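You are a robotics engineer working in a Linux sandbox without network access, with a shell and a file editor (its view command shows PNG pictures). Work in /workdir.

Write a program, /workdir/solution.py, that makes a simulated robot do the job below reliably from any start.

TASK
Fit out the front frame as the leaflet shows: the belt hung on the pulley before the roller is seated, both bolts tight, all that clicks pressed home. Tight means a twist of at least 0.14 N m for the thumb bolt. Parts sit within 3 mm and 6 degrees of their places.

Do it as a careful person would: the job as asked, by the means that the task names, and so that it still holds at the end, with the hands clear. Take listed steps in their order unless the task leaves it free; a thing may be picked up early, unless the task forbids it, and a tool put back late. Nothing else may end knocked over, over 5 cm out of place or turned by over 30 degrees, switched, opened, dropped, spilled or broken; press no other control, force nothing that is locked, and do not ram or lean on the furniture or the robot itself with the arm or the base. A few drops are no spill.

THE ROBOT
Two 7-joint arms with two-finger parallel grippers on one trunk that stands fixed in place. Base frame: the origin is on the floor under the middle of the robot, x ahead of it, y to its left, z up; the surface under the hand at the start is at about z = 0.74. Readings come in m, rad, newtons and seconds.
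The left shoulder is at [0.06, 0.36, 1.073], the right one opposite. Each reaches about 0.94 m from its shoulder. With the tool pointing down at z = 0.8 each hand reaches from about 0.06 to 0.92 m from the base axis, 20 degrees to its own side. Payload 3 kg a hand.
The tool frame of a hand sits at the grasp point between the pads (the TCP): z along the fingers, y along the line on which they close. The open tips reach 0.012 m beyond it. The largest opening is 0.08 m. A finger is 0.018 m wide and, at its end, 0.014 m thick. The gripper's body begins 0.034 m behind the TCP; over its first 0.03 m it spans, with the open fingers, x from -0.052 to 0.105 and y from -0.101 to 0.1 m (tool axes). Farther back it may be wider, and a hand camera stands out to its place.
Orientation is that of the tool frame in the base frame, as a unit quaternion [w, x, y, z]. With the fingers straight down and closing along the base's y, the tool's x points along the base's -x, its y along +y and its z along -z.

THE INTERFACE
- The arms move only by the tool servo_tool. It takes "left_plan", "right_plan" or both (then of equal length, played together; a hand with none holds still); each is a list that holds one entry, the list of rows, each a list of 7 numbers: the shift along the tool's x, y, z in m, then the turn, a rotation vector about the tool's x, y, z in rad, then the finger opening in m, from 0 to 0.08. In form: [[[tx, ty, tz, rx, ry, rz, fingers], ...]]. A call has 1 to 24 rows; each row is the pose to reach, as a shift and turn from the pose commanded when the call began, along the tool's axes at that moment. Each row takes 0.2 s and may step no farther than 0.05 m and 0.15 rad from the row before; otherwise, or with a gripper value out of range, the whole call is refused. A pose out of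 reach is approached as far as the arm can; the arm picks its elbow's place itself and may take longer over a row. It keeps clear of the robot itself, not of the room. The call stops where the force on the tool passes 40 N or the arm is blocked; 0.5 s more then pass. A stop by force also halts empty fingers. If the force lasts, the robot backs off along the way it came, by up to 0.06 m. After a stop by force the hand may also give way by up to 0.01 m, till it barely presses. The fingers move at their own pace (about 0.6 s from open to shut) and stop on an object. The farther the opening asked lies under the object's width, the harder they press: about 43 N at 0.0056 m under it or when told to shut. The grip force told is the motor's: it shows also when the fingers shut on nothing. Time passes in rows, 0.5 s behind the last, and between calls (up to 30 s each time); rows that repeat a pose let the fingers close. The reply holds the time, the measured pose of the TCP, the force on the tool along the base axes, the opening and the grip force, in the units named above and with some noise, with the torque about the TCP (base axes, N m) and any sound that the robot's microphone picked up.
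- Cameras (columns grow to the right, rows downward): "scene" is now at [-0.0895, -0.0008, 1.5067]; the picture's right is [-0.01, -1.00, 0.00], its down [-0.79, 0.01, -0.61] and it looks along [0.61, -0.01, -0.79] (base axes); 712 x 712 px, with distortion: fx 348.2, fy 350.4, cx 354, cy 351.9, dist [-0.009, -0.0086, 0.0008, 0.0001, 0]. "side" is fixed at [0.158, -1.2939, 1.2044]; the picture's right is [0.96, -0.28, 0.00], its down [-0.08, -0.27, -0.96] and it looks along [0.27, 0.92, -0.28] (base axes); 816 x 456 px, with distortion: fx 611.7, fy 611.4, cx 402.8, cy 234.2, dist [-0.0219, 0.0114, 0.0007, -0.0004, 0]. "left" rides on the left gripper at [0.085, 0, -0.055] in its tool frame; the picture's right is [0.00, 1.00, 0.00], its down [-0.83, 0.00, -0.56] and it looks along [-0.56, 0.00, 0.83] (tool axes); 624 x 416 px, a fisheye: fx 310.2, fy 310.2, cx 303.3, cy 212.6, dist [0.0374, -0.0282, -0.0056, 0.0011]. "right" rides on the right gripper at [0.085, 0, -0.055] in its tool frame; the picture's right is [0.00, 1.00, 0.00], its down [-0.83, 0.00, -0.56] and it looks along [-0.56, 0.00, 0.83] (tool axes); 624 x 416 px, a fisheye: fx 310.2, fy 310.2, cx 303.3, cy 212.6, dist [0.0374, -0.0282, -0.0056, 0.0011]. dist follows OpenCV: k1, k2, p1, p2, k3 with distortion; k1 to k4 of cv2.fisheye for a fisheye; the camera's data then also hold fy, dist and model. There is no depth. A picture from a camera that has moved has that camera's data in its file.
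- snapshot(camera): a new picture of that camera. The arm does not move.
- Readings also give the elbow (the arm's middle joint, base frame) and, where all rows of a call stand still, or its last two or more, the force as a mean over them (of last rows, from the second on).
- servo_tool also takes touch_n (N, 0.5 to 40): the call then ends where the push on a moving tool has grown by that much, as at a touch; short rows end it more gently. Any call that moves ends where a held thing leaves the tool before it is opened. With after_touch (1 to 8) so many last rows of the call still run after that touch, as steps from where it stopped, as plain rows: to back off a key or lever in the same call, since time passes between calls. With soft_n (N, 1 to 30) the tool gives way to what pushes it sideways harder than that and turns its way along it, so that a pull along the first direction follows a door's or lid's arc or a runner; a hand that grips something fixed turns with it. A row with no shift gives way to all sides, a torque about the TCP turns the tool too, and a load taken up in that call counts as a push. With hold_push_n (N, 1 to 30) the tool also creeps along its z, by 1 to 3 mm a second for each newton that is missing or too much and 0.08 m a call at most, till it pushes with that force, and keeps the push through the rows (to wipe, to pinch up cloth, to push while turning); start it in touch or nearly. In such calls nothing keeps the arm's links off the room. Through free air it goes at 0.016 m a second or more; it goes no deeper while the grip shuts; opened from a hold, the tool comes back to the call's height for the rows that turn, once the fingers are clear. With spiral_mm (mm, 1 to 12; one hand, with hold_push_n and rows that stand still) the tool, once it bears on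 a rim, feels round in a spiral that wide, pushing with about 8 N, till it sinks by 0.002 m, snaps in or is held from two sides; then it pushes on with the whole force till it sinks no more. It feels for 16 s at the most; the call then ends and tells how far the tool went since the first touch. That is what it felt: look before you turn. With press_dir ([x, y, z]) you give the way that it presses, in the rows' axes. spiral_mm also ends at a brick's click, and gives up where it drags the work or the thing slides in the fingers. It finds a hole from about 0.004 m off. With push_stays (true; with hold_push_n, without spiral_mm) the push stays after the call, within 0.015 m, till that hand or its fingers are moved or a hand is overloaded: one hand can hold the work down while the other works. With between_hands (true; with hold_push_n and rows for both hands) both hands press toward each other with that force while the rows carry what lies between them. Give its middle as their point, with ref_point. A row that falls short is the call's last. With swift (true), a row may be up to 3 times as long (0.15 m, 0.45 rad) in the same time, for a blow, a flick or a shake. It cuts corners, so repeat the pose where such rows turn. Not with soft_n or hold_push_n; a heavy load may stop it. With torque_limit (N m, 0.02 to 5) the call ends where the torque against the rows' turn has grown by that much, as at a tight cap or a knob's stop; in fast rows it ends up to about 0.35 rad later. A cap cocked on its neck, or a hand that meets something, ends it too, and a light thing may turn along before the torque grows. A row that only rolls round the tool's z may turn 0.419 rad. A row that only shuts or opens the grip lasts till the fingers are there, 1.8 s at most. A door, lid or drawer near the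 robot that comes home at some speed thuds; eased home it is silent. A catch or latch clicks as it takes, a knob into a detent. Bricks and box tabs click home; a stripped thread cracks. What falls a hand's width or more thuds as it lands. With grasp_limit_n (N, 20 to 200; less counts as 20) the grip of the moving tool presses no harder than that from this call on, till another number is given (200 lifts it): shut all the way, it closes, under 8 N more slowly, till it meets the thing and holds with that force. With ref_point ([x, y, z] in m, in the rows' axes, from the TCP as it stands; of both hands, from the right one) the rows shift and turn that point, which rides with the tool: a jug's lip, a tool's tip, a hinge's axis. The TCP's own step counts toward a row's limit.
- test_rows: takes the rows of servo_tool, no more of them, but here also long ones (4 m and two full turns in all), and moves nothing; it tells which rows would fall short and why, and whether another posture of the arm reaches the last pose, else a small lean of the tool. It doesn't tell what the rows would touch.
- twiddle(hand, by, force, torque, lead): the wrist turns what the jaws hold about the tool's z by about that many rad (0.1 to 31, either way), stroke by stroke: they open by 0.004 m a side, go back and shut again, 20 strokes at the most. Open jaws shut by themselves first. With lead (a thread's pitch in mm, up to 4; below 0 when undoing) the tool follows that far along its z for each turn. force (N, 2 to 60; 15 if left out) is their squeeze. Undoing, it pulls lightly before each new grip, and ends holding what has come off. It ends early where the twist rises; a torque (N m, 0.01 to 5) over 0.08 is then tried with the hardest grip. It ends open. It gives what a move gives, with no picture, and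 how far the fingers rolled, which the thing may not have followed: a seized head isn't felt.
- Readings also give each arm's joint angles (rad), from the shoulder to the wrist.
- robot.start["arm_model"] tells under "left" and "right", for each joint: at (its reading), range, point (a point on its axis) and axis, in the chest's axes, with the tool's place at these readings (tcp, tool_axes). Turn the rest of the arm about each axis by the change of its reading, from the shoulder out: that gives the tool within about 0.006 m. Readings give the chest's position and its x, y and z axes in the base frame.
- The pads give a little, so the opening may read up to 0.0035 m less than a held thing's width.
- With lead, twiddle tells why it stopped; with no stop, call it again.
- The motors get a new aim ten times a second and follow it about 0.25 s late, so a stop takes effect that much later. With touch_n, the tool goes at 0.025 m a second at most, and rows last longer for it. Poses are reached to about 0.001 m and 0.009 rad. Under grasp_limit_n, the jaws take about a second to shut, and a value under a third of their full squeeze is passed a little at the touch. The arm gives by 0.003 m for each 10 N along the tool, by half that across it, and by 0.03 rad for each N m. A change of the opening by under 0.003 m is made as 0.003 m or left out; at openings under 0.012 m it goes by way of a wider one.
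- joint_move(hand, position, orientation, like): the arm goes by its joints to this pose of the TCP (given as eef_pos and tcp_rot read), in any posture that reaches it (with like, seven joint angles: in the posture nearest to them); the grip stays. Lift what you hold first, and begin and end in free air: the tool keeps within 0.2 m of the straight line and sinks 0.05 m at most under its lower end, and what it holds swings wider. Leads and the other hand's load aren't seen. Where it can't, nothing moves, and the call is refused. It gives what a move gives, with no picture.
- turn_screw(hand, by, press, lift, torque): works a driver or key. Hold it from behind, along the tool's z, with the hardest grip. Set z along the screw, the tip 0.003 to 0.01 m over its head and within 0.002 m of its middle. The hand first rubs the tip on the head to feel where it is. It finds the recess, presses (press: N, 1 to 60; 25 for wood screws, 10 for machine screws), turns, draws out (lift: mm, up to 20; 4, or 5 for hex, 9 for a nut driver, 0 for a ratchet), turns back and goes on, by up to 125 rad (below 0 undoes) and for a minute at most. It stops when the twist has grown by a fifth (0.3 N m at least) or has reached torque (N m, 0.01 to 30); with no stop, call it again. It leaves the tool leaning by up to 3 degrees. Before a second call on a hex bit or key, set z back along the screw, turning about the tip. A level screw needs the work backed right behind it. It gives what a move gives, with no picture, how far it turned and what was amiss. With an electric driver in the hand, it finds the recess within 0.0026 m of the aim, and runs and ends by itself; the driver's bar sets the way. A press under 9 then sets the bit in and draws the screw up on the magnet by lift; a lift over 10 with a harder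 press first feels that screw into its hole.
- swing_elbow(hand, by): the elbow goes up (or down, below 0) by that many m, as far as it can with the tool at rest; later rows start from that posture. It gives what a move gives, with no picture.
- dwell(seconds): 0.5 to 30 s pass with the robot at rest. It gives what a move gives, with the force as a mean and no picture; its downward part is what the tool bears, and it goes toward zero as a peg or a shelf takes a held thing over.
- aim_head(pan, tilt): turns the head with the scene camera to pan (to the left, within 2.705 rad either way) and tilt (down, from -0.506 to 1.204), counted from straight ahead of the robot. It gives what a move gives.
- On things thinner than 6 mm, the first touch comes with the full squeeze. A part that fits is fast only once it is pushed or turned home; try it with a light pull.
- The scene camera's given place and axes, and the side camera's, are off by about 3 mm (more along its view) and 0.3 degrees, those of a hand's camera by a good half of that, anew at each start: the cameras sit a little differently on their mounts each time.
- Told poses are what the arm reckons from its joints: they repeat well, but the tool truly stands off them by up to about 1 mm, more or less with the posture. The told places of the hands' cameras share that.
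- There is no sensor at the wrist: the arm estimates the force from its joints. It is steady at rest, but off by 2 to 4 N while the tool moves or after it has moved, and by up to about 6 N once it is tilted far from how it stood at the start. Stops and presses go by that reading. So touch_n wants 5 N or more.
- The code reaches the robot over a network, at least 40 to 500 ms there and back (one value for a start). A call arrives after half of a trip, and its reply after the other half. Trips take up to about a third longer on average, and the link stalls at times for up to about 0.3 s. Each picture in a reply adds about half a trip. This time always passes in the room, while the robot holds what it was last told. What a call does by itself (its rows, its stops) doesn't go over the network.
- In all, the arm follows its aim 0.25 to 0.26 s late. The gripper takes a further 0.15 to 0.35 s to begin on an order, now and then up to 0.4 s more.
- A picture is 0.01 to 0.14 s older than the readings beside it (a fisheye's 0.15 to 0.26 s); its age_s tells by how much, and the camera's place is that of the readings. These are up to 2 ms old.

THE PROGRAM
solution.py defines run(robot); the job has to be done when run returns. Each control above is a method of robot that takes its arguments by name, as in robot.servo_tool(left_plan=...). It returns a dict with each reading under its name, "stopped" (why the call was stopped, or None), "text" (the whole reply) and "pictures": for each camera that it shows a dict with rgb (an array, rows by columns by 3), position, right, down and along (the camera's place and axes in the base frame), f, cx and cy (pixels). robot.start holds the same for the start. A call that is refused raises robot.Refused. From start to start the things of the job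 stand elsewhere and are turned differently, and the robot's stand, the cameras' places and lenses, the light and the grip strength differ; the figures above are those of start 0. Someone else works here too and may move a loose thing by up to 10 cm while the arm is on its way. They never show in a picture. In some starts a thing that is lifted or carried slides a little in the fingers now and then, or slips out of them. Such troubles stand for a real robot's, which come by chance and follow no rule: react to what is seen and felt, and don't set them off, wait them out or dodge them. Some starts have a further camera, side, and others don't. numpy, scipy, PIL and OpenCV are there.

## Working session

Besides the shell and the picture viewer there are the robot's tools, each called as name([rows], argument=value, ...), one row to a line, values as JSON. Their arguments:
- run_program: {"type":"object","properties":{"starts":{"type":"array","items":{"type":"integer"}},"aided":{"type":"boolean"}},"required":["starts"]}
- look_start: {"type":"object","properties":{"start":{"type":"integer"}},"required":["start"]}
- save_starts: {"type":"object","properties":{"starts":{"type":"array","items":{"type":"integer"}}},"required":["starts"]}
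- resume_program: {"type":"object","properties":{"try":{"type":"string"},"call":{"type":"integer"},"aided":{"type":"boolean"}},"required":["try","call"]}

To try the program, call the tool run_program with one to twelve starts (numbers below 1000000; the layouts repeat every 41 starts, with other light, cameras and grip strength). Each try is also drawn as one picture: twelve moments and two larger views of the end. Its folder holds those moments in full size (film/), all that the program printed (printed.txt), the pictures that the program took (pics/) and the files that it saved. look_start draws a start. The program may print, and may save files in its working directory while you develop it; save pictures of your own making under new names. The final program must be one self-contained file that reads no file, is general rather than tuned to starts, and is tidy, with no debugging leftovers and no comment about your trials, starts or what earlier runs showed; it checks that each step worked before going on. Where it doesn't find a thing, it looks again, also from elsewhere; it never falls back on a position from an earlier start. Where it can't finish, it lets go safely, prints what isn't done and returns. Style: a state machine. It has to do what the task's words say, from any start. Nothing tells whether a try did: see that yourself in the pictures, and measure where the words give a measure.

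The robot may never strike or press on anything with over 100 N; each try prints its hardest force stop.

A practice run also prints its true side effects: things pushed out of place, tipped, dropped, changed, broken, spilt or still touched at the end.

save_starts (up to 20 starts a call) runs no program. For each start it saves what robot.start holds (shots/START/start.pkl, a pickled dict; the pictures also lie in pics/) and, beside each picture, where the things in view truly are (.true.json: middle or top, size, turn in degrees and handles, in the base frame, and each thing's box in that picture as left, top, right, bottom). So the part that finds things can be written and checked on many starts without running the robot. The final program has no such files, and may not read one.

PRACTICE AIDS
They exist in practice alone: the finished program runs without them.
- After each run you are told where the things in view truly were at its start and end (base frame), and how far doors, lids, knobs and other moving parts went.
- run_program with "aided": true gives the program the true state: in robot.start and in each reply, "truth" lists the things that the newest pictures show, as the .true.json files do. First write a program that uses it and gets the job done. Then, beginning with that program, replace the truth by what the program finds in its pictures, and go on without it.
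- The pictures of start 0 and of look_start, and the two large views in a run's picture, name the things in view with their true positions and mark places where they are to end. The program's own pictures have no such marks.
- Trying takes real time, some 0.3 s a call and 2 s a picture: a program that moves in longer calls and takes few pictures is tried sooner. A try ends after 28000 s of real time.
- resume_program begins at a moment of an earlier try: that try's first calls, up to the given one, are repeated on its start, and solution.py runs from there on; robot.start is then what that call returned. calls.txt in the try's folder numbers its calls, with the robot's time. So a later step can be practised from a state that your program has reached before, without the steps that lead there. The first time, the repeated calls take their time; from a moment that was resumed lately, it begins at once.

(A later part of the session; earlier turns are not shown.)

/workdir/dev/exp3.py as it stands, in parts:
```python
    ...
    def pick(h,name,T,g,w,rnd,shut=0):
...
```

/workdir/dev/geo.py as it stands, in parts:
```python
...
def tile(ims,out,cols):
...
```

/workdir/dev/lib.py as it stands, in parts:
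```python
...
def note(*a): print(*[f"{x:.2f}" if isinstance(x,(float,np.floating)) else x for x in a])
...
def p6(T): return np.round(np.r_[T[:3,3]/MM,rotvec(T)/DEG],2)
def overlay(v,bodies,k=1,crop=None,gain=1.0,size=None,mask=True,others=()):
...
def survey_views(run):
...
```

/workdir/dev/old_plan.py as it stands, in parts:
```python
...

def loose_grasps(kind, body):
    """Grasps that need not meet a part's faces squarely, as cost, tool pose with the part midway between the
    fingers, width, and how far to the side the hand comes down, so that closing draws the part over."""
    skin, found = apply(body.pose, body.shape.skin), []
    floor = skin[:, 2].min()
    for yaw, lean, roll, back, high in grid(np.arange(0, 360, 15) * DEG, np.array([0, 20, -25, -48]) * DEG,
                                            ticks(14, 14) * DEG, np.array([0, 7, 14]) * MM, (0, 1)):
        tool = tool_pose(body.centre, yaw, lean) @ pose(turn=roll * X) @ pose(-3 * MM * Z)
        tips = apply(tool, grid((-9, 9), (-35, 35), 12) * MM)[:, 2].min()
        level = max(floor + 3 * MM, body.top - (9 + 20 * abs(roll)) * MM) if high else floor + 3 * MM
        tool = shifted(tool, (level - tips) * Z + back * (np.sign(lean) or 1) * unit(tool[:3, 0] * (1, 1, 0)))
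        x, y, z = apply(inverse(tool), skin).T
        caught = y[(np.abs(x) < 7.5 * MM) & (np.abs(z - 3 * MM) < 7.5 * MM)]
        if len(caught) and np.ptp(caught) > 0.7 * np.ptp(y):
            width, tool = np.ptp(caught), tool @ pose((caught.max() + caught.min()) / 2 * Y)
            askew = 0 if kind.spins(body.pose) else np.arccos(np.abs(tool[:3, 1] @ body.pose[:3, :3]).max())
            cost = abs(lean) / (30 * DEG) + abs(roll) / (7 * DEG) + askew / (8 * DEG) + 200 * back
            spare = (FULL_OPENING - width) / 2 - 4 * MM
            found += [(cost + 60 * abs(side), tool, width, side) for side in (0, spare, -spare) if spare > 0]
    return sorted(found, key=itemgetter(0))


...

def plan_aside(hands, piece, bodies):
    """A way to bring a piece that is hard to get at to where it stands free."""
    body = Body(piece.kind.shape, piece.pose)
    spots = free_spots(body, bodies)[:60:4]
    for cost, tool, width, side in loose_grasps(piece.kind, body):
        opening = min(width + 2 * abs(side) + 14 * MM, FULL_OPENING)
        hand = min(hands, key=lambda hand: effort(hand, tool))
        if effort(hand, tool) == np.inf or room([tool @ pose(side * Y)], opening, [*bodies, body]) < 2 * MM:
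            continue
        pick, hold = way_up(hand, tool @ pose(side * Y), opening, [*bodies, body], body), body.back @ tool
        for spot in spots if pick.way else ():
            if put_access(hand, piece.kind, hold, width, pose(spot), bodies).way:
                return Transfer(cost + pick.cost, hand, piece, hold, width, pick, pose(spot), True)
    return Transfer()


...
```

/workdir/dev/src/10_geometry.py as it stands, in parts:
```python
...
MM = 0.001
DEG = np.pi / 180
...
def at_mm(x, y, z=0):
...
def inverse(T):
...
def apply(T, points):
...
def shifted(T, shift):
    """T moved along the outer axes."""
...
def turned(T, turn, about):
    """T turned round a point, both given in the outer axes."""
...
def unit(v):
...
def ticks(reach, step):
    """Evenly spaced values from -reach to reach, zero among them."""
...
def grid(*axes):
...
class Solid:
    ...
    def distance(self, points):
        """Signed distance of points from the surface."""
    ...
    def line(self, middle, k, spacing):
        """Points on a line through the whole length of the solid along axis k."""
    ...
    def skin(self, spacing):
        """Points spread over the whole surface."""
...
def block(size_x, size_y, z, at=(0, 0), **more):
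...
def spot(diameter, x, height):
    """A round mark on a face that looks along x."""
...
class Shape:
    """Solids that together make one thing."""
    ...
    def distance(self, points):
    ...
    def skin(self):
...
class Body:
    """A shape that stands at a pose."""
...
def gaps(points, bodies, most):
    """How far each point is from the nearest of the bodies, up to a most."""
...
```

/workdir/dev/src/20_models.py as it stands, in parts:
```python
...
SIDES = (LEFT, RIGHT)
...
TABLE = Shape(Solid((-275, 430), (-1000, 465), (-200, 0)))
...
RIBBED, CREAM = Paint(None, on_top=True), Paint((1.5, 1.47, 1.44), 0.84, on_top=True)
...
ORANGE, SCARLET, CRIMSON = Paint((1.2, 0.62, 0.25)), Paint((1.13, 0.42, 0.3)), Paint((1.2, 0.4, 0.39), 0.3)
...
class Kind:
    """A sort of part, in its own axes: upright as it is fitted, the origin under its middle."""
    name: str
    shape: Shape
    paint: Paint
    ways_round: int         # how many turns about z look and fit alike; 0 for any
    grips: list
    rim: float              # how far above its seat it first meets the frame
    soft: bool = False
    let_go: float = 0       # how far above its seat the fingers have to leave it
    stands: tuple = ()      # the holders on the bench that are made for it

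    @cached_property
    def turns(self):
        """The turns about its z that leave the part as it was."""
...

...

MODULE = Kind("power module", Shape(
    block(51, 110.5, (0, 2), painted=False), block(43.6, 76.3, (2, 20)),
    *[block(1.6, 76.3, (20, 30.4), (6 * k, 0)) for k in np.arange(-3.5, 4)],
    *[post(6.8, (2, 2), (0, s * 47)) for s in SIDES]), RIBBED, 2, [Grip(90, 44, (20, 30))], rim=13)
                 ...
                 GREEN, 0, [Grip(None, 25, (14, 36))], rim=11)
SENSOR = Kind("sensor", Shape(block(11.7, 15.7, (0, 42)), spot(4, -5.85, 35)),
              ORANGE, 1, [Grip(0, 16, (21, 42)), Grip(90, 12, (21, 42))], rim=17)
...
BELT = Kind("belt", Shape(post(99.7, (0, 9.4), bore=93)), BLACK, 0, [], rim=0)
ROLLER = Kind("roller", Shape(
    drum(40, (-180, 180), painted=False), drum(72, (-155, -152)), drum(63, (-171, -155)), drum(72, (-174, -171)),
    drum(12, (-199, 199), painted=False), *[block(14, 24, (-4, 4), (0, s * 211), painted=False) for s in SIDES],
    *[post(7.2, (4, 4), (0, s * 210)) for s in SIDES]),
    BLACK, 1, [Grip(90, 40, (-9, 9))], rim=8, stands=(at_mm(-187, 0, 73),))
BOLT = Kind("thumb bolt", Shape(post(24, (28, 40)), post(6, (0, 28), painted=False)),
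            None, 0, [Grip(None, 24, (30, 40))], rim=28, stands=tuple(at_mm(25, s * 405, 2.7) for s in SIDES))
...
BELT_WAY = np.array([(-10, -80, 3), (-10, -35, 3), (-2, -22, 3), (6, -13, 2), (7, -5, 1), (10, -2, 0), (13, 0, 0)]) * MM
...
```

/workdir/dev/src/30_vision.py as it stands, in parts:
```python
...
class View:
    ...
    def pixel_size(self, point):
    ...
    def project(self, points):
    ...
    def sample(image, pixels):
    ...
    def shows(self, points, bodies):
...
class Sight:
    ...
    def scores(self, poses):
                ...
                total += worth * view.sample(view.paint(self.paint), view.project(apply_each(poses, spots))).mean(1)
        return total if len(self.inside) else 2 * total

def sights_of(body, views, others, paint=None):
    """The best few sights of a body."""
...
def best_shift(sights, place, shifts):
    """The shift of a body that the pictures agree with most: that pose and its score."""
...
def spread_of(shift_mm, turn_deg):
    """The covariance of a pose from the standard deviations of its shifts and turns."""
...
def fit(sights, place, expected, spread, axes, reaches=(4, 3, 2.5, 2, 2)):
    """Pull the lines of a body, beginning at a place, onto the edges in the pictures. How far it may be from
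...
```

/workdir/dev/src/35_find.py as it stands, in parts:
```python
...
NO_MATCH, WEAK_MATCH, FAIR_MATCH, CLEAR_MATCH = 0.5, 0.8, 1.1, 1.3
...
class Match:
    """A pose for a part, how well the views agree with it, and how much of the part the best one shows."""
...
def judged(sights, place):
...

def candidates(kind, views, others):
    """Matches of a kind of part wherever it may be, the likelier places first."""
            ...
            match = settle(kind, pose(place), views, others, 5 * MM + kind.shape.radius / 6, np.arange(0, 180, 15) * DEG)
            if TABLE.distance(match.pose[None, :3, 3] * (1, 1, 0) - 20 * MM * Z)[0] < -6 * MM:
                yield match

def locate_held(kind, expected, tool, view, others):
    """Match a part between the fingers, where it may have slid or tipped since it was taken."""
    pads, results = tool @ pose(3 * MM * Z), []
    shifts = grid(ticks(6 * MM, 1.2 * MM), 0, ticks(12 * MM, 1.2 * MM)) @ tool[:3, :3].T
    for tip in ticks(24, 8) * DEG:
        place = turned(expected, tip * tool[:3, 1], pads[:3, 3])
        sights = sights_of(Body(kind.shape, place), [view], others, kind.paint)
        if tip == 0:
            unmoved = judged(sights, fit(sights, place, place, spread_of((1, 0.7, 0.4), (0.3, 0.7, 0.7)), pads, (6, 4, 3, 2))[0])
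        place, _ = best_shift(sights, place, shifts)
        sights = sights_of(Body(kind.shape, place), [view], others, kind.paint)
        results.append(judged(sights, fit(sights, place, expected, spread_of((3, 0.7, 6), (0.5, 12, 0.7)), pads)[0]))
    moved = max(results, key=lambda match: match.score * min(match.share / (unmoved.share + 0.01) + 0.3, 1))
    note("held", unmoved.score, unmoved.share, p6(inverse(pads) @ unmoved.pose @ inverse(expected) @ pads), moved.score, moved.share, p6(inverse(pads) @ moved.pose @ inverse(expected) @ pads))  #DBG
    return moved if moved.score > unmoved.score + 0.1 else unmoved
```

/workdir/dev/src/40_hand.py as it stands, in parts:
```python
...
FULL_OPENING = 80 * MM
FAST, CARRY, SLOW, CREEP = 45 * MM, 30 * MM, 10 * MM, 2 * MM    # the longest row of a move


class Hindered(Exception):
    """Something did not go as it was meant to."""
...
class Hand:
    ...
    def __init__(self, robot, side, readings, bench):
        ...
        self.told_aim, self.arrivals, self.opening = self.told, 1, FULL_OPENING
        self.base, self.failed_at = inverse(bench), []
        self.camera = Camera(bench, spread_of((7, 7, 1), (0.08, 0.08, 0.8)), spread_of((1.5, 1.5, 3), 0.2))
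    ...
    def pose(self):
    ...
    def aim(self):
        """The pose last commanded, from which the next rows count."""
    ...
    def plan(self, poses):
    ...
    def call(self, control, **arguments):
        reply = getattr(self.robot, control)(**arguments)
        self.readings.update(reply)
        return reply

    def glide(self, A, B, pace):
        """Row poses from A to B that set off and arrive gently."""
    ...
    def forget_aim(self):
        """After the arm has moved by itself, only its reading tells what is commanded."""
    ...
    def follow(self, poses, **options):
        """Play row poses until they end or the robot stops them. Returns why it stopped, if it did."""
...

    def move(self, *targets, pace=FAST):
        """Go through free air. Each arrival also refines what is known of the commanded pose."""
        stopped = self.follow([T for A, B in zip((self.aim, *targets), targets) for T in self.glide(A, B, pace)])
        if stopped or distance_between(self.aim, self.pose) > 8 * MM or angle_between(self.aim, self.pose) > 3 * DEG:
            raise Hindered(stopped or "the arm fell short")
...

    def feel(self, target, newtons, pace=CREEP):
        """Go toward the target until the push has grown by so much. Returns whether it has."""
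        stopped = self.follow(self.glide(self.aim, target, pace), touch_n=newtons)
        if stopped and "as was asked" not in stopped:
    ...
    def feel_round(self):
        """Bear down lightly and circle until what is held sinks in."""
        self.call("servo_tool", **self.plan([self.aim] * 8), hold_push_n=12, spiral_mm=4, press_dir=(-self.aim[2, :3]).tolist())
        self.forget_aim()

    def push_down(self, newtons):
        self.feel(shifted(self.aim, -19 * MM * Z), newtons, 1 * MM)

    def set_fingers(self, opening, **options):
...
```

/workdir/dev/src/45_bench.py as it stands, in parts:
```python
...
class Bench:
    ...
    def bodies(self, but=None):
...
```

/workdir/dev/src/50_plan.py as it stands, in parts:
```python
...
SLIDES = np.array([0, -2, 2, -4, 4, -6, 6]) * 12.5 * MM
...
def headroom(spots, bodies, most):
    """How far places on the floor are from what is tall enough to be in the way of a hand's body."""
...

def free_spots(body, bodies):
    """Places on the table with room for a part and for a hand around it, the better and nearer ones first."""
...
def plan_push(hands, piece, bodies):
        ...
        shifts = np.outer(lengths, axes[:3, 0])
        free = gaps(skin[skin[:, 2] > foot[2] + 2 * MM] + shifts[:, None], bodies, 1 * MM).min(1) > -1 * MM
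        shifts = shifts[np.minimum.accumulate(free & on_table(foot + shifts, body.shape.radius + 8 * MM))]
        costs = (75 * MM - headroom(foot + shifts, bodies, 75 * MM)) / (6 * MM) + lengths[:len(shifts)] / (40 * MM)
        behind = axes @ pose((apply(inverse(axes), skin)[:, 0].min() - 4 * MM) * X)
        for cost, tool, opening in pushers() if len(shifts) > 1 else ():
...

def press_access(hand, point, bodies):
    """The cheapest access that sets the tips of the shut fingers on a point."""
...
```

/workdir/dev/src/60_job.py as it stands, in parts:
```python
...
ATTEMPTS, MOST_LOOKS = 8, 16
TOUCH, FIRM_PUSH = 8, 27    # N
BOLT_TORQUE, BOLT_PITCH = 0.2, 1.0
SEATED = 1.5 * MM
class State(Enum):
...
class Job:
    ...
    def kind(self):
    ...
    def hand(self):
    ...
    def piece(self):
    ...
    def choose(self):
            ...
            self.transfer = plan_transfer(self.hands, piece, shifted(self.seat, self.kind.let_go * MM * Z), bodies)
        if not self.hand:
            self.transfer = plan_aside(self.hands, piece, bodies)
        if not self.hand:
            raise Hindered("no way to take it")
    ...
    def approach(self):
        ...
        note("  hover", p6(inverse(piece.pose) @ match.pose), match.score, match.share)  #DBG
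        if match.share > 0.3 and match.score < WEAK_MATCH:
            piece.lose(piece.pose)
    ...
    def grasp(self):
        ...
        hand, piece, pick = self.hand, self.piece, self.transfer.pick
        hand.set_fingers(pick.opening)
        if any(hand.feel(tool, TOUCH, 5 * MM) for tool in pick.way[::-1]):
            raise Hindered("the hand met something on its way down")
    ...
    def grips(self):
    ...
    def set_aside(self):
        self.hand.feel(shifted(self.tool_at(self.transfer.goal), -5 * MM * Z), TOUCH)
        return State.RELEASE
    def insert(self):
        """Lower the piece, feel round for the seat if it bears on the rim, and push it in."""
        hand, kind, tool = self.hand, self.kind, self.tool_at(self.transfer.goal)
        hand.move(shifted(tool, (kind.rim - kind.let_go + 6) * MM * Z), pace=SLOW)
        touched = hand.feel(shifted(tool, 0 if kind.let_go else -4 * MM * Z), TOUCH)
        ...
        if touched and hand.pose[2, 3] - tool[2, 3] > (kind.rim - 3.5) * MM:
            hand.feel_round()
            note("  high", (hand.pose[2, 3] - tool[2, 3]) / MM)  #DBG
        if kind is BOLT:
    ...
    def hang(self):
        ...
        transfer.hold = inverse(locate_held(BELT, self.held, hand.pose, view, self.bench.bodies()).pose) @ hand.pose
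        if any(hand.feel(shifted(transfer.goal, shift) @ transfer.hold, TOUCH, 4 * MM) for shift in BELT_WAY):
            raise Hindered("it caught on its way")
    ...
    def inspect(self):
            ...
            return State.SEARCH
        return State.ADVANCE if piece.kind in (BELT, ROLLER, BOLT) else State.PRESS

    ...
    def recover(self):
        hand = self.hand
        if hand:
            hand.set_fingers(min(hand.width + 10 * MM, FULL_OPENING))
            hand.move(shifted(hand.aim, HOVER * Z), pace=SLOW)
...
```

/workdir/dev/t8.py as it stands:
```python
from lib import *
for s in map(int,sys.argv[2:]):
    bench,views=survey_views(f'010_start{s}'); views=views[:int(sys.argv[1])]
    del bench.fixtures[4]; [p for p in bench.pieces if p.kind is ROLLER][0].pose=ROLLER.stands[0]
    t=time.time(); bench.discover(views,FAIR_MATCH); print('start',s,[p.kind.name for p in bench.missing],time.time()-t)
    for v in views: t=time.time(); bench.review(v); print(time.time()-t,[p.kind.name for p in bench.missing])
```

View /tmp/a.png

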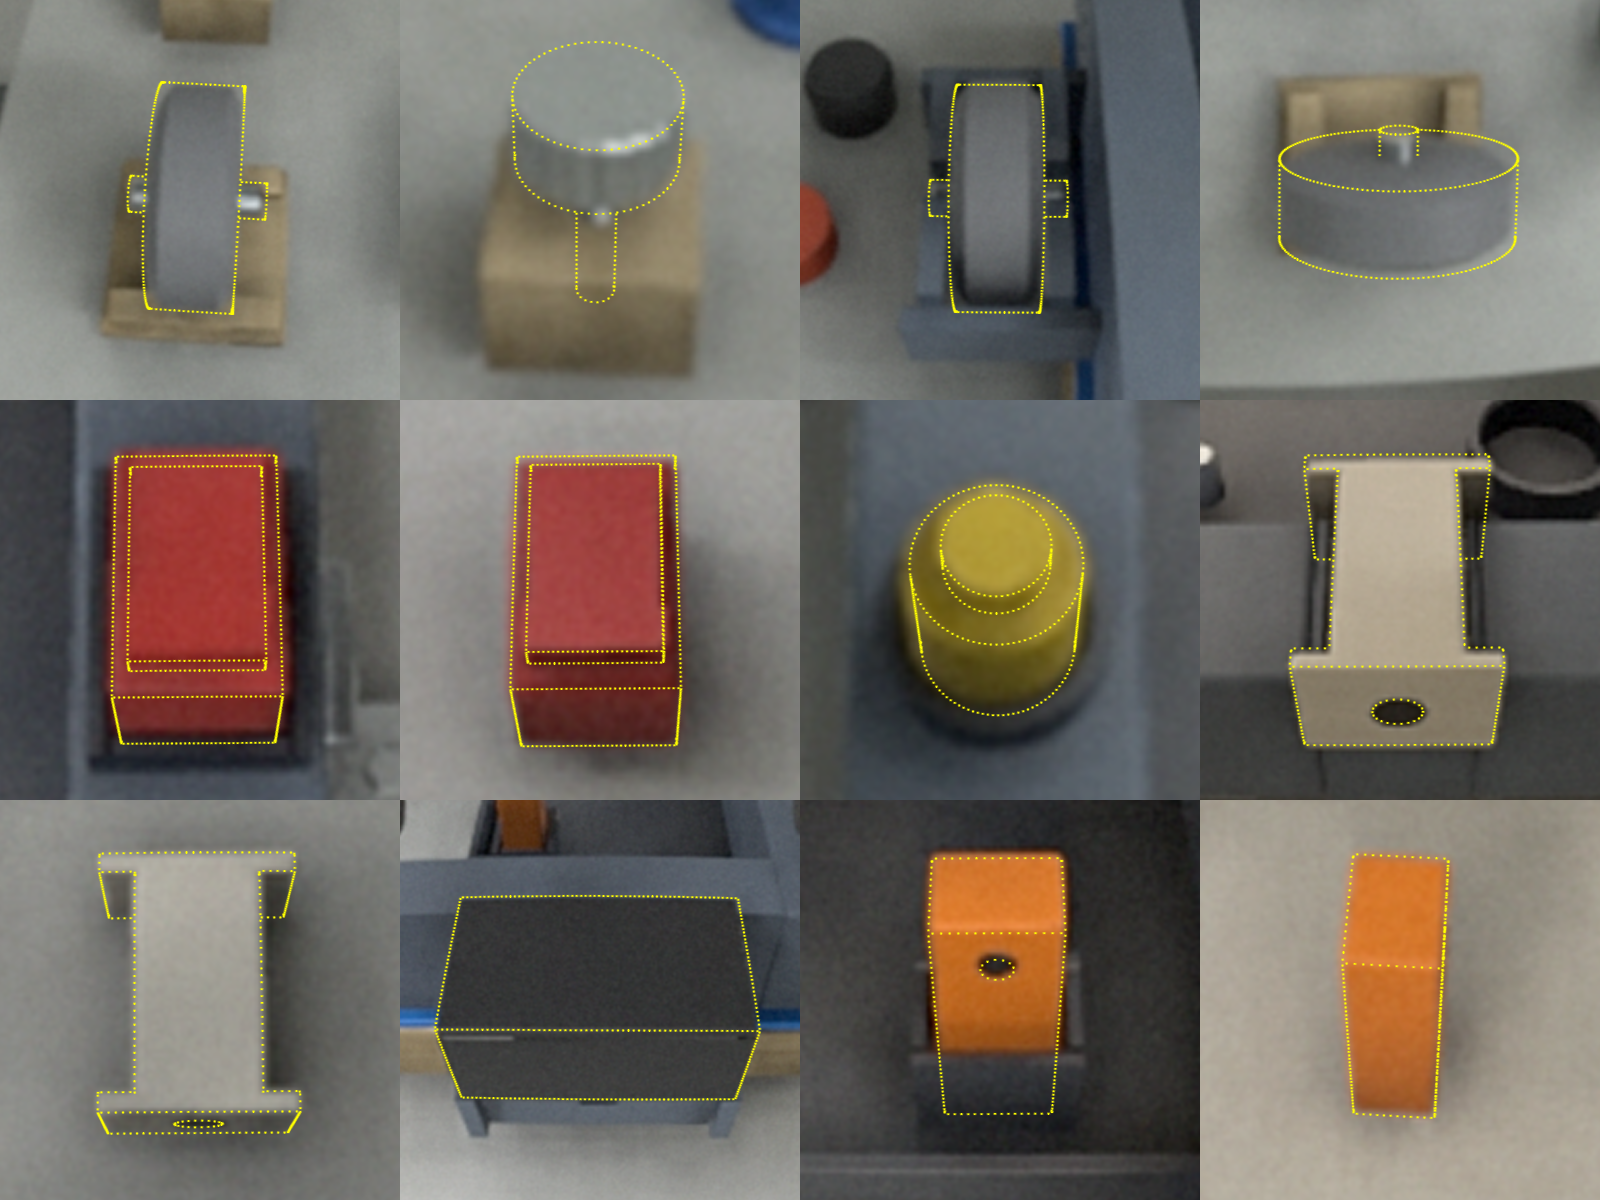

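```bash
cd /workdir/dev; python - <<'EOF'
old=open('old_plan.py').read()
p='src/50_plan.py'; s=open(p).read()
lg=old[old.index("def loose_grasps("):old.index("def free_spots(")]; pa=old[old.index("def plan_aside("):old.index("def press_access(")]
pa=pa.replace("opening, [*bodies, body], body), body.back @ tool","opening, bodies, body, SLIDES), body.back @ tool")
s=s.replace("def press_access(",lg+pa+"def press_access(")
s=s.replace("        costs = (75 * MM - headroom(foot + shifts, bodies, 75 * MM)) / (6 * MM) + lengths[:len(shifts)] / (40 * MM)\n","        costs = costs[:len(shifts)]\n").replace("        free = gaps(skin[skin","        costs = (75 * MM - headroom(foot + shifts, bodies, 75 * MM)) / (6 * MM) + lengths / (40 * MM)\n        free = gaps(skin[skin")
open(p,'w').write(s)

p='src/35_find.py'; s=open(p).read()
i=s.index("def locate_held(")
s=s[:i]+'''def locate_held(kind, expected, tool, view, others):
    """Match a part between the fingers, where it may have slid or tipped since it was taken."""
    def tipped_by(angle):
        def sights_at(T):
            return sights_of(Body(kind.shape, T), [view], others, paint)

        start = turned(expected, angle * tool[:3, 1], pads[:3, 3])
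        place, _ = best_shift(sights_at(start), start, shifts)
        for _ in range(2):
            place, _ = fit(sights_at(place), place, start, spread_of((2.5, 0.7, 3), (0.4, 1.5, 0.7)), pads)
        return judged(sights_at(place), place)

    pads, paint = tool @ pose(3 * MM * Z), None if kind.paint in (CREAM, RIBBED) else kind.paint
    shifts = grid(ticks(7 * MM, 1 * MM), ticks(0.7 * MM, 0.7 * MM), ticks(11 * MM, 1 * MM)) @ tool[:3, :3].T
    straight, tipped = tipped_by(0), max(map(tipped_by, ticks(25, 5) * DEG), key=attrgetter("score"))
    note("held", *[x for m in (straight, tipped) for x in (m.score, m.share, p6(inverse(pads) @ m.pose @ inverse(expected) @ pads))])  #DBG
    return tipped if tipped.score > straight.score + 0.3 else straight
'''
s=s.replace('''def candidates(''','''def eye_seen(place, views, others):
    """How clearly the sensor's eye shows on its front (above 0) or on its back (below 0)."""
    votes = 0
    for view, (side, turn) in itertools.product(views, zip(SIDES, MODULE.turns)):
        spots = apply(place @ turn, SENSOR_EYE.centre + grid(0, ticks(1.5, 0.75), ticks(1.5, 0.75)) * MM)
        size = -unit(view.eye - spots[0]) @ (place @ turn)[:3, 0] * 2 * SENSOR_EYE.radius / view.pixel_size(spots[0])
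        if size > 1.5 and view.shows(spots, others).all():
            red, below = (view.sample(view.rgb, view.project(spots - down * place[:3, 2]))[:, 0] for down in (0, 8 * MM))
            note("  eye", side, size, red.min() / np.median(below))  #DBG
            votes += side * size * np.clip((0.83 - red.min() / np.median(below)) / 0.1, -1, 1)
    return votes


def candidates(''')
s=s.replace('''            if TABLE.distance(match.pose[None, :3, 3]''','''            if kind is SENSOR and match.score > NO_MATCH:
                votes = eye_seen(match.pose, views, others)
                match = Match(match.pose @ pose(turn=np.pi * (votes < 0) * Z), match.score * (abs(votes) > 1.2), match.share)
            if TABLE.distance(match.pose[None, :3, 3]''')
open(p,'w').write(s)

p='src/20_models.py'; s=open(p).read()
s=s.replace('SENSOR = Kind("sensor", Shape(block(11.7, 15.7, (0, 42)), spot(4, -5.85, 35)),','SENSOR_EYE = spot(4, -5.85, 35)\nSENSOR = Kind("sensor", Shape(block(11.7, 15.7, (0, 42)), SENSOR_EYE),')
s=s.replace("    soft: bool = False\n","    soft: bool = False\n    clicks: bool = False\n").replace("rim=17)","rim=17, clicks=True)").replace("rim=7)","rim=7, clicks=True)").replace("rim=20)","rim=20, clicks=True)")
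open(p,'w').write(s)
p='src/30_vision.py'; s=open(p).read()
s=s.replace("else 2 * total","else 2.5 * total"); open(p,'w').write(s)

p='src/40_hand.py'; s=open(p).read()
s=s.replace("self.base, self.failed_at = inverse(bench), []","self.base, self.failed_at, self.clicked = inverse(bench), [], False")
s=s.replace('''        self.readings.update(reply)
''','''        self.readings.update(reply)
        self.clicked |= any(line.startswith("heard") and ("snap" in line or "click" in line) for line in reply["text"].splitlines())
''')
s=s.replace('''    def move(self, *targets, pace=FAST):''','''    def through(self, targets, pace):
        return [T for A, B in zip((self.aim, *targets), targets) for T in self.glide(A, B, pace)]

    def move(self, *targets, pace=FAST):''').replace("self.follow([T for A, B in zip((self.aim, *targets), targets) for T in self.glide(A, B, pace)])\n        if stopped or","self.follow(self.through(targets, pace))\n        if stopped or")
s=s.replace('''    def feel(self, target, newtons, pace=CREEP):
        """Go toward the target until''','''    def feel(self, *targets, newtons=TOUCH, pace=CREEP):
        """Go through the targets until''').replace("self.follow(self.glide(self.aim, target, pace), touch_n","self.follow(self.through(targets, pace), touch_n").replace("newtons, 1 * MM)","newtons=newtons, pace=1 * MM)")
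s=s.replace("# the longest row of a move\n","# the longest row of a move\nTOUCH, FIRM_PUSH = 8, 27    # N\n")
s=s.replace('''sinks in."""
        self.call("servo_tool", **self.plan([self.aim] * 8), hold_push_n=12, spiral_mm=4, press_dir=(-self.aim[2, :3]).tolist())
        self.forget_aim()
''','''sinks in. Returns whether it has."""
        reply = self.call("servo_tool", **self.plan([self.aim] * 8), hold_push_n=12, spiral_mm=4, press_dir=(-self.aim[2, :3]).tolist())
        self.forget_aim()
        return bool(reply["stopped"])
''')
open(p,'w').write(s)

p='src/60_job.py'; s=open(p).read()
s=s.replace("TOUCH, FIRM_PUSH = 8, 27    # N\n","")
s=s.replace("match.share > 0.3 and match.score < WEAK_MATCH","match.share > 0.3 and match.score < NO_MATCH + 0.15")
s=s.replace('''        hand.set_fingers(pick.opening)
        if any(hand.feel(tool, TOUCH, 5 * MM) for tool in pick.way[::-1]):''','''        hand.opening = pick.opening
        if hand.feel(*pick.way[::-1], pace=5 * MM):''')
s=s.replace("if any(hand.feel(shifted(transfer.goal, shift) @ transfer.hold, TOUCH, 4 * MM) for shift in BELT_WAY):","if hand.feel(*[shifted(transfer.goal, shift) @ transfer.hold for shift in BELT_WAY], pace=4 * MM):")
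s=s.replace(", TOUCH)",")")
s=s.replace('''            hand.feel_round()
''','''            if not hand.feel_round():
                raise Hindered("it does not sink into its seat")
''')
s=s.replace("        hand.move(shifted(tool, (kind.rim - kind.let_go + 6)","        hand.clicked = False\n        hand.move(shifted(tool, (kind.rim - kind.let_go + 6)")
s=s.replace("in (BELT, ROLLER, BOLT) else State.PRESS","in (BELT, ROLLER, BOLT) or self.hand.clicked else State.PRESS")
s=s.replace('''        if not self.hand:
            raise Hindered("no way to take it")
        return State.APPROACH''','''        return State.APPROACH if self.hand else State.FINISH''')
s=s.replace('''        if hand:
            hand.set_fingers(min''','''        if hand and self.piece.pose is None and self.grips() and self.piece.kind is not BELT:
            self.attempts += 1
            hand.move(shifted(hand.aim, 20 * MM * Z), pace=SLOW)
            return State.CARRY if self.attempts < ATTEMPTS else State.FINISH
        if hand:
            hand.failed_at.append(self.transfer.pick.way[0])
            hand.set_fingers(min''')
open(p,'w').write(s)
EOF
export OMP_NUM_THREADS=1; python t8.py 7 2 3 4 18 | grep -E "start|eye|sensor"; python build.py skip=module,capacitor,pad,grommet,switch,wheel
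```

```text
  eye 1 1.97 0.50
  eye -1 2.08 0.57
  eye 1 1.97 0.50
  eye -1 2.08 0.57
start 2 ['sensor'] 8.818503618240356
0.04625368118286133 ['sensor']
0.05669045448303223 ['sensor']
0.02750253677368164 ['sensor']
0.0300748348236084 ['sensor']
0.01874709129333496 ['sensor']
0.04443097114562988 ['sensor']
0.047693490982055664 ['sensor']
  eye -1 2.82 0.38
  match sensor [-123.56 -162.85   -0.13    0.     -0.01  173.45] 1.51 1.00 True
start 3 ['thumb bolt'] 8.499793291091919
  eye -1 1.99 0.45
  eye 1 2.85 0.38
  eye 1 1.93 0.99
  eye -1 2.71 0.93
  eye 1 1.50 0.97
  match sensor [-16.27 268.67   0.01   0.     0.   -40.58] 0.63 1.00 True
  eye -1 1.99 0.45
  eye 1 2.85 0.38
  eye -1 1.53 0.94
  eye 1 1.52 1.00
  eye -1 2.70 0.92
  eye 1 1.55 0.98
  eye -1 2.79 0.63
  match sensor [ 112.48 -206.79   -0.     -0.01    0.01 -123.44] 0.72 0.74 True
start 4 ['sensor'] 9.440502405166626
0.050673723220825195 ['sensor']
0.03472304344177246 ['sensor']
0.028536081314086914 ['sensor']
0.018165111541748047 ['sensor']
0.037492990493774414 ['sensor']
0.05825972557067871 ['sensor']
5.7220458984375e-05 ['sensor']
  eye 1 2.27 0.52
  eye -1 2.33 0.47
  eye 1 2.29 0.52
  match sensor [-124.43 -274.08    0.03   -0.     -0.    158.65] 1.58 1.00 True
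start 18 ['wheel'] 8.26736330986023
1788 lines
```

```bash
cat > /tmp/t.py <<'EOF'
import sys; sys.path.insert(0,'/workdir/dev')
from lib import *
ims=[]
for s,T in [(2,(-77.7,-147,41)),(4,(-133,-290,-19.5)),(18,(-124.4,-274,-21.4))]:
    bench,views=survey_views(f'010_start{s}'); b=Body(SENSOR.shape,at_mm(*T[:2])@pose(turn=T[2]*DEG*Z))
    for sg in (1,-1):
        vs=[v for v in views if v.shows(apply(b.pose,[[0,0,.035]]),bench.bodies()).all()]
        v=max(vs,key=lambda v:sg*unit(v.eye-b.centre)@b.pose[:3,0]/v.pixel_size(b.centre))
        ims.append(overlay(v,[],5,b.centre,1.2,(250,250),mask=False))
tile(ims,'/tmp/a.png',6)
EOF
cd /workdir/dev; OMP_NUM_THREADS=1 python /tmp/t.py >/dev/null
```

```text
(no output)
```

View /tmp/a.png

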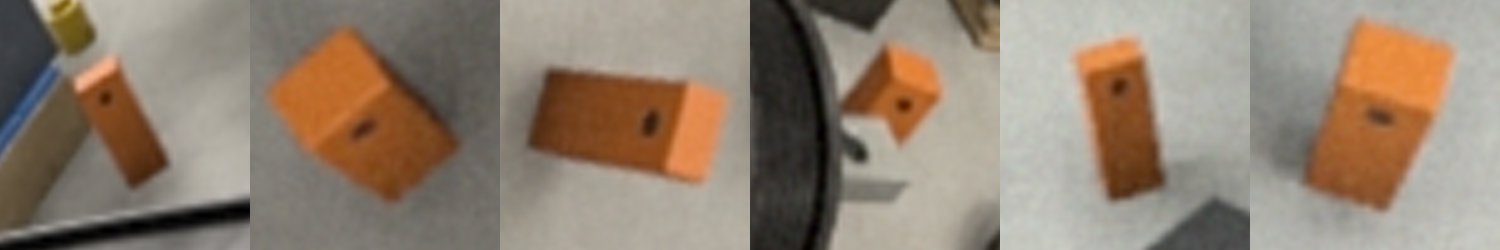

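```bash
cd /workdir/dev; python - <<'EOF'
p='src/35_find.py'; s=open(p).read()
s=s[:s.index("def eye_seen(")]+s[s.index("def candidates("):]
s=s[:s.index("            if kind is SENSOR and")]+s[s.index("            if TABLE.distance(match.pose"):]
open(p,'w').write(s)
p='src/20_models.py'; s=open(p).read()
s=s.replace('SENSOR_EYE = spot(4, -5.85, 35)\n','').replace("SENSOR_EYE),\n              ORANGE, 1,","*[spot(4, s * 5.85, 35) for s in SIDES]),\n              ORANGE, 2,")
open(p,'w').write(s)
EOF
python build.py skip=module,capacitor,pad,grommet,switch,wheel
```

```text
1771 lines
```

run_program(starts=[1,18,4], aided=true)

```text
start 1: the program ran to its end; ended at 172 s after 60 calls; force stops 0; side effects: ff breaker is still touched; picture: runs/012_start1/film.png
truly, at the start (base frame, m): drive roller middle [0.313, -0.015, 0.813], turned -90.0 degrees; ribbed belt middle [0.319, -0.423, 0.744], turned -81.0 degrees; frame wheel middle [0.44, 0.39, 0.769], turned -90.0 degrees; motor pad middle [0.608, 0.353, 0.749], turned -114.0 degrees; frame wheel middle [0.44, -0.42, 0.769], turned -90.0 degrees; motor pad middle [0.642, -0.425, 0.749], turned -117.0 degrees; finned power module middle [0.31, 0.373, 0.755], turned -93.0 degrees; capacitor middle [0.373, 0.358, 0.758], turned -92.0 degrees; cord grommet middle [0.35, 0.251, 0.751], turned 34.0 degrees; wheel hood middle [0.452, 0.305, 0.754], turned -101.0 degrees; deck cushion middle [0.549, 0.284, 0.747], turned -88.0 degrees; corner bumper middle [0.599, 0.272, 0.75], turned -60.0 degrees; thumb bolt middle [0.525, 0.39, 0.763], turned -90.0 degrees; wheel hood middle [0.452, -0.349, 0.754], turned -103.0 degrees; deck cushion middle [0.433, -0.281, 0.747], turned -85.0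 degrees; corner bumper middle [0.63, -0.318, 0.75], turned -76.0 degrees
truly, at the end (base frame, m): drive roller middle [0.313, -0.015, 0.813], turned -90.0 degrees; ribbed belt middle [0.319, -0.423, 0.744], turned -81.0 degrees; frame wheel middle [0.44, 0.39, 0.769], turned -90.0 degrees; motor pad middle [0.608, 0.353, 0.749], turned -114.0 degrees; frame wheel middle [0.44, -0.42, 0.769], turned -90.0 degrees; motor pad middle [0.642, -0.425, 0.749], turned -117.0 degrees; finned power module middle [0.31, 0.373, 0.755], turned -93.0 degrees; capacitor middle [0.373, 0.358, 0.758], turned -92.0 degrees; cord grommet middle [0.35, 0.251, 0.751], turned 34.0 degrees; wheel hood middle [0.452, 0.305, 0.754], turned -101.0 degrees; deck cushion middle [0.549, 0.284, 0.747], turned -88.0 degrees; corner bumper middle [0.599, 0.272, 0.75], turned -60.0 degrees; thumb bolt middle [0.525, 0.39, 0.763], turned -90.0 degrees; wheel hood middle [0.452, -0.349, 0.754], turned -103.0 degrees; deck cushion middle [0.433, -0.281, 0.747], turned -85.0 degrees; corner bumper middle [0.63, -0.318, 0.75], turned -76.0 degrees
[58] breaker, carry: the arm fell short
[59] breaker, recover: the arm fell short
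[60] breaker, finish: the arm fell short
calls 60 clock 172.4 wall 155 cpu 31

start 18: the program ran to its end; ended at 431 s after 163 calls; force stops 0; side effects: none; picture: runs/012_start18/film.png
truly, at the start (base frame, m): drive roller middle [0.513, -0.015, 0.813], turned -90.0 degrees; ribbed belt middle [0.532, -0.412, 0.744], turned -90.0 degrees; frame wheel middle [0.64, 0.39, 0.769], turned -90.0 degrees; motor pad middle [0.901, 0.394, 0.749], turned -86.0 degrees; frame wheel middle [0.64, -0.42, 0.769], turned -90.0 degrees; motor pad middle [0.856, -0.36, 0.749], turned -57.0 degrees; finned power module middle [0.506, 0.372, 0.755], turned -92.0 degrees; capacitor middle [0.57, 0.409, 0.758], turned -90.0 degrees; cord grommet middle [0.488, 0.185, 0.751], turned 23.0 degrees; wheel hood middle [0.662, 0.279, 0.754], turned -134.0 degrees; deck cushion middle [0.734, 0.292, 0.747], turned -90.0 degrees; corner bumper middle [0.914, 0.227, 0.75], turned -127.0 degrees; thumb bolt middle [0.725, 0.39, 0.763], turned -90.0 degrees; wheel hood middle [0.66, -0.31, 0.754], turned -80.0 degrees; deck cushion middle [0.67, -0.363, 0.747], turned -90.0 degrees; corner bumper middle [0.795, -0.292, 0.75], turned -83.0 degrees
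truly, at the end (base frame, m): drive roller middle [0.513, -0.013, 0.813], turned -90.0 degrees; ribbed belt middle [0.533, -0.206, 0.786], turned 98.0 degrees; frame wheel middle [0.64, 0.39, 0.769], turned -90.0 degrees; motor pad middle [0.901, 0.394, 0.749], turned -86.0 degrees; frame wheel middle [0.64, -0.42, 0.769], turned -90.0 degrees; motor pad middle [0.856, -0.36, 0.749], turned -57.0 degrees; finned power module middle [0.506, 0.372, 0.755], turned -92.0 degrees; capacitor middle [0.57, 0.409, 0.758], turned -90.0 degrees; cord grommet middle [0.488, 0.185, 0.751], turned 23.0 degrees; wheel hood middle [0.74, 0.226, 0.804], turned -90.0 degrees; deck cushion middle [0.734, 0.292, 0.747], turned -90.0 degrees; corner bumper middle [0.914, 0.227, 0.75], turned -127.0 degrees; thumb bolt middle [0.725, 0.39, 0.763], turned -90.0 degrees; wheel hood middle [0.74, -0.256, 0.804], turned 90.0 degrees; deck cushion middle [0.67, -0.363, 0.747], turned -90.0 degrees; corner bumper middle [0.795, -0.292, 0.75], turned -83.0 degrees
[96] belt, hang: it caught on its way
[163] Not done: ['power module', 'capacitor', 'motor pad', 'motor pad', 'cord grommet', 'switch', 'wheel', 'wheel', 'belt', 'roller', 'thumb bolt', 'thumb bolt', 'bum
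calls 163 clock 430.6 wall 370 cpu 53

start 4: the program ran to its end; ended at 440 s after 179 calls; force stops 0; side effects: none; picture: runs/012_start4/film.png
truly, at the start (base frame, m): drive roller middle [0.313, -0.015, 0.813], turned -90.0 degrees; ribbed belt middle [0.305, -0.385, 0.744], turned -86.0 degrees; frame wheel middle [0.44, 0.39, 0.769], turned -90.0 degrees; motor pad middle [0.576, 0.354, 0.749], turned -126.0 degrees; frame wheel middle [0.44, -0.42, 0.769], turned -90.0 degrees; motor pad middle [0.584, -0.398, 0.749], turned -83.0 degrees; finned power module middle [0.307, 0.357, 0.755], turned -95.0 degrees; capacitor middle [0.372, 0.39, 0.758], turned -100.0 degrees; cord grommet middle [0.386, 0.292, 0.751], turned -15.0 degrees; wheel hood middle [0.45, 0.322, 0.754], turned -90.0 degrees; deck cushion middle [0.484, 0.25, 0.747], turned -54.0 degrees; corner bumper middle [0.607, 0.289, 0.75], turned -69.0 degrees; thumb bolt middle [0.525, 0.39, 0.763], turned -90.0 degrees; wheel hood middle [0.453, -0.344, 0.754], turned -109.0 degrees; deck cushion middle [0.515, -0.284, 0.747], turned -53.0 degrees; corner bumper middle [0.671, -0.356, 0.75], turned -109.0 degrees
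truly, at the end (base frame, m): drive roller middle [0.313, -0.013, 0.813], turned -90.0 degrees; ribbed belt middle [0.337, -0.207, 0.788], turned -15.0 degrees; frame wheel middle [0.44, 0.39, 0.769], turned -90.0 degrees; motor pad middle [0.576, 0.354, 0.749], turned -126.0 degrees; frame wheel middle [0.44, -0.42, 0.769], turned -90.0 degrees; motor pad middle [0.584, -0.398, 0.749], turned -83.0 degrees; finned power module middle [0.307, 0.357, 0.755], turned -95.0 degrees; capacitor middle [0.372, 0.39, 0.758], turned -100.0 degrees; cord grommet middle [0.386, 0.292, 0.751], turned -15.0 degrees; wheel hood middle [0.539, 0.221, 0.813], turned 90.0 degrees; deck cushion middle [0.484, 0.25, 0.747], turned -54.0 degrees; corner bumper middle [0.607, 0.289, 0.75], turned -69.0 degrees; thumb bolt middle [0.525, 0.39, 0.763], turned -90.0 degrees; wheel hood middle [0.54, -0.256, 0.804], turned -90.0 degrees; deck cushion middle [0.515, -0.284, 0.747], turned -53.0 degrees; corner bumper middle [0.671, -0.356, 0.75], turned -109.0 degrees
[75] hood, grasp: stopped in row 9 (left hand): the held thing left the tool; the commanded pose is now the measured one
[114] belt, hang: it caught on its way
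[179] Not done: ['power module', 'capacitor', 'motor pad', 'motor pad', 'cord grommet', 'switch', 'wheel', 'wheel', 'belt', 'roller', 'thumb bolt', 'thumb bolt', 'bum
calls 179 clock 440.2 wall 387 cpu 55
```

```bash
cd /workdir/dev; ./lg.sh 012_start1 49 60; echo; ./lg.sh 012_start18 88 98; echo; ./lg.sh 012_start4 72 76;  ./lg.sh 012_start4 | sed -n '8,22p'; ./lg.sh 012_start4 108 115
```

```text
   #49 snapshot right  
  inspect [0.2,0.1,0.0,0.0,0.0,-0.1] 1.87 0.82
== ADVANCE sensor after #49 try 1 
== CHOOSE breaker after #49 try 0 
== APPROACH breaker after #49 try 1  | left cost 1.71 piece [-187.9,-271.3,-0.0,-0.0,0.0,0.0] hold [1.0,0.0,23.4,0.0,20.0,0.0] open 28.00 way 2 
   #50 right rows=21 t=143 p=[80.1,-475.7,351.8] F=[0,1,0] w=18.5 g=0 
   #51 left rows=24 t=149 p=[-27.4,-142.8,146.9] F=[1,2,0] w=80.0 g=0 
   #52 left rows=10 t=152 p=[-187.4,-272.3,92.6] F=[1,1,0] w=80.0 g=0 
   #53 snapshot left  
  hover [-0.1,-0.2,-0.0,-0.0,0.0,-0.0] 1.41 1.00
== GRASP breaker after #53 try 1 
   #54 left rows=20 touch_n=8 t=158 p=[-188.5,-272.9,23.3] F=[0,1,-1] w=27.7 g=0 
   #55 left rows=6 t=160 p=[-188.5,-272.9,23.5] F=[0,1,0] w=14.7 g=32 
   #56 left rows=11 t=162 p=[-188.1,-272.1,93.1] F=[0,1,-2] w=14.7 g=33 
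== CARRY breaker after #56 try 1 
   #57 left rows=24 t=165 p=[-187.8,-272.6,121.7] F=[-1,2,-1] w=14.7 g=33 left hand out of reach,approached as far as the arm can: row 3 (row 3: the arm would meet the other arm; short by 0.005 m and 0.0 rad)
   #58 left rows=4 t=166 p=[-188.1,-272.6,100.5] F=[0,1,0] w=14.7 g=33 
PRINT breaker,carry: the arm fell short
== RECOVER breaker after #58 try 1 
   #59 left rows=6 t=168 p=[-188.1,-272.3,120.5] F=[-2,2,-2] w=14.7 g=33 
PRINT breaker,recover: the arm fell short
== FINISH breaker after #59 try 2 
   #60 left rows=20 t=172 p=[113.8,58.2,341.3] F=[0,0,-1] w=14.7 g=33 
PRINT breaker,finish: the arm fell short

   #88 right rows=23 t=236 p=[-121.9,-381.7,86.4] F=[0,-2,0] w=79.9 g=0 
   #89 snapshot right  
      TRUE drive roller [-187.0,0.0,73.0] yaw -90.00 tilt 0 [0.777,0.849]
      TRUE ribbed belt [-168.0,-397.0,4.0] yaw -90.00 tilt 0 [0.74,0.749]
  registered [0.0,-0.0,-0.0,0.0,0.0,0.0] score 0.00 points 0
  hover [0.0,0.1,0.1,0.0,0.0,0.0] 1.81 0.77
== GRASP belt after #89 try 1 
   #90 right rows=20 touch_n=8 t=242 p=[-121.3,-381.8,16.7] F=[1,0,2] w=19.6 g=0 
   #91 right rows=6 t=244 p=[-121.3,-381.8,16.7] F=[1,-1,2] w=2.2 g=35 
   #92 right rows=11 t=246 p=[-122.1,-381.8,86.9] F=[2,0,0] w=2.2 g=35 
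== HANG belt after #92 try 1 
   #93 right rows=21 t=251 p=[-149.3,-254.5,78.5] F=[1,-1,0] w=2.2 g=35 
   #94 snapshot right  
      TRUE drive roller [-187.0,0.0,73.0] yaw -90.00 tilt 0 [0.777,0.849]
      TRUE ribbed belt [-197.0,-242.0,76.0] yaw -179.00 tilt 90 [0.755,0.876]
held 1.68 0.54 [0.8,-0.3,0.6,-0.1,0.1,-0.4] 1.68 0.54 [0.8,-0.3,0.6,-0.1,0.1,-0.4]
   #95 right rows=24 touch_n=8 t=258 p=[-138.9,-192.9,78.8] F=[0,2,0] w=2.2 g=36 
   #96 right rows=14 touch_n=8 t=259 p=[-138.1,-192.3,78.7] F=[2,1,0] w=2.2 g=35  3 (right hand): TOUCH
PRINT belt,hang: it caught on its way
== RECOVER belt after #96 try 1 
   #97 right rows=5 t=261 p=[-138.0,-192.4,78.7] F=[2,1,0] w=12.2 g=0 
   #98 right rows=11 t=264 p=[-138.0,-192.0,148.5] F=[1,2,-2] w=12.2 g=0 
== CHOOSE belt after #98 try 1 
== SEARCH belt after #98 try 2 

   #72 snapshot left  
      TRUE wheel hood [-50.0,337.0,14.0] yaw -90.00 tilt 0 [0.74,0.768]
      TRUE wheel hood [40.0,-241.0,64.0] yaw -90.00 tilt 0 [0.79,0.818]
  hover [0.2,-0.1,-0.2,0.1,-0.0,0.3] 1.31 1.00
== GRASP hood after #72 try 1 
   #73 left rows=20 touch_n=8 t=197 p=[-49.6,336.2,20.9] F=[0,-2,0] w=75.0 g=0 
   #74 left rows=6 t=199 p=[-49.6,336.2,20.9] F=[0,-2,0] w=62.1 g=43 
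   #75 left rows=11 t=201 p=[-50.4,336.4,86.5] F=[0,0,0] w=35.2 g=0  9 (left hand): the held thing left the tool; the commanded pose is now the measured one
PRINT hood,grasp:  9 (left hand): the held thing left the tool; the commanded pose is now the measured one
== RECOVER hood after #75 try 1 
   #76 left rows=5 t=203 p=[-50.3,336.6,86.6] F=[1,0,-1] w=44.7 g=0 
   #52 left rows=23 touch_n=27 t=141 p=[100,58.2,93] F=[2,-1,-1] w=14.6 g=43 heard: snap |  16 (left hand): TOUCH  high 0.05;  inspect [-0.1,0.6,0,0,0,0] 1.61 0.79;
== APPROACH hood #55 try 1 | right cost 0.62 piece [-46.7,-329.1,0,0,0,160.9] hold [0,0,21,0,0,90] open 75.00 way 2   hover [0,-0.3,-0.3,0,0,-0.3] 1.80 1.00;
  review wheel [-60.2,-404.7,4.3,0,0,3.5] 0.89 1.00
held 1.42 0.67 [-0.1,-0.2,0.2,0.1,-0.5,-0.1] 1.46 0.67 [0.1,-0.4,-0.2,0,1,-0.1]  high 0.85;
   #66 right rows=23 touch_n=27 t=177 p=[39.6,-241,70.6] F=[0,-1,-1] w=62.1 g=43 heard: snap |  15 (right hand): TOUCH  high -0.55;  inspect [0.1,-0.3,-0.1,0,0,-0.2] 1.59 1.00;
== APPROACH hood #69 try 1 | left cost 2.10 piece [-49.8,336.6,-0.1,0,0,0.3] hold [0,0,21,0,0,90] open 75.00 way 2   hover [0.2,-0.1,-0.2,0.1,0,0.3] 1.31 1.00;
   #75 left rows=11 t=201 p=[-50.4,336.4,86.5] F=[0,0,0] w=35.2 g=0  9 (left hand): the held thing left the tool; the commanded pose is now the measured one
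PRINT hood,grasp:  9 (left hand): the held thing left the tool; the commanded pose is now the measured one
  review cushion [-16.5,264.8,-0.1,0,0,0] 0.67 1.00
== APPROACH hood #86 try 3 | left cost 1.02 piece [-39.1,294.2,0,0,0,12.1] hold [0,0,21,0,0,90] open 75.00 way 2   hover [1.1,-5.5,0.1,0,0,-3.7] 0.67 1.00;
  review hood [-36.9,289.1,0.1,0,0,8.3] 0.88 1.00
held 0.89 0.68 [3.8,-0.8,-3.8,0.6,-0.3,-1.4] 1.07 0.68 [5.3,0.3,-5.6,0.6,4.3,-1.3]  high 10.62;  high 10.02;  inspect [-2.8,8.8,0,0,0,-0.2] 0.71 1.00;  top 18.43;  top 18.33;
== APPROACH belt #103 try 1 | right cost 0.40 piece [-194.7,-369.3,0,0,0,0] hold [48.2,2.1,16.6,-35.2,35.2,84.9] open 20.00 way 2   hover [-0.5,-0.2,0,0,0,0] 1.84 0.77;
held 1.64 0.54 [0.9,-0.4,-3.1,-0.2,0.3,-0.5] 1.66 0.53 [0.3,-0.7,-3.5,-0.3,2,-0.7]
PRINT belt,hang: it caught on its way
   #108 right rows=6 t=276 p=[-205.4,-417.7,16.2] F=[2,-2,1] w=2.4 g=43 
   #109 right rows=11 t=279 p=[-206.0,-418.1,86.4] F=[2,-2,0] w=2.4 g=43 
== HANG belt after #109 try 1 
   #110 right rows=24 t=284 p=[-149.4,-256.3,87.7] F=[0,1,-1] w=2.4 g=43 
   #111 right rows=3 t=286 p=[-149.3,-256.0,78.1] F=[0,2,0] w=2.4 g=44 
   #112 snapshot right  
      TRUE drive roller [-187.0,0.0,73.0] yaw -90.00 tilt 0 [0.777,0.849]
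      TRUE ribbed belt [-197.0,-246.0,77.0] yaw 3.00 tilt 89 [0.754,0.88]
held 1.64 0.54 [0.9,-0.4,-3.1,-0.2,0.3,-0.5] 1.66 0.53 [0.3,-0.7,-3.5,-0.3,2.0,-0.7]
   #113 right rows=24 touch_n=8 t=292 p=[-138.8,-192.2,75.8] F=[-1,3,-1] w=2.4 g=43 
   #114 right rows=14 touch_n=8 t=293 p=[-137.7,-190.8,75.8] F=[0,1,-1] w=2.4 g=43  3 (right hand): TOUCH
PRINT belt,hang: it caught on its way
== RECOVER belt after #114 try 1 
   #115 right rows=5 t=295 p=[-137.7,-190.8,75.8] F=[0,1,-1] w=12.2 g=0 
```

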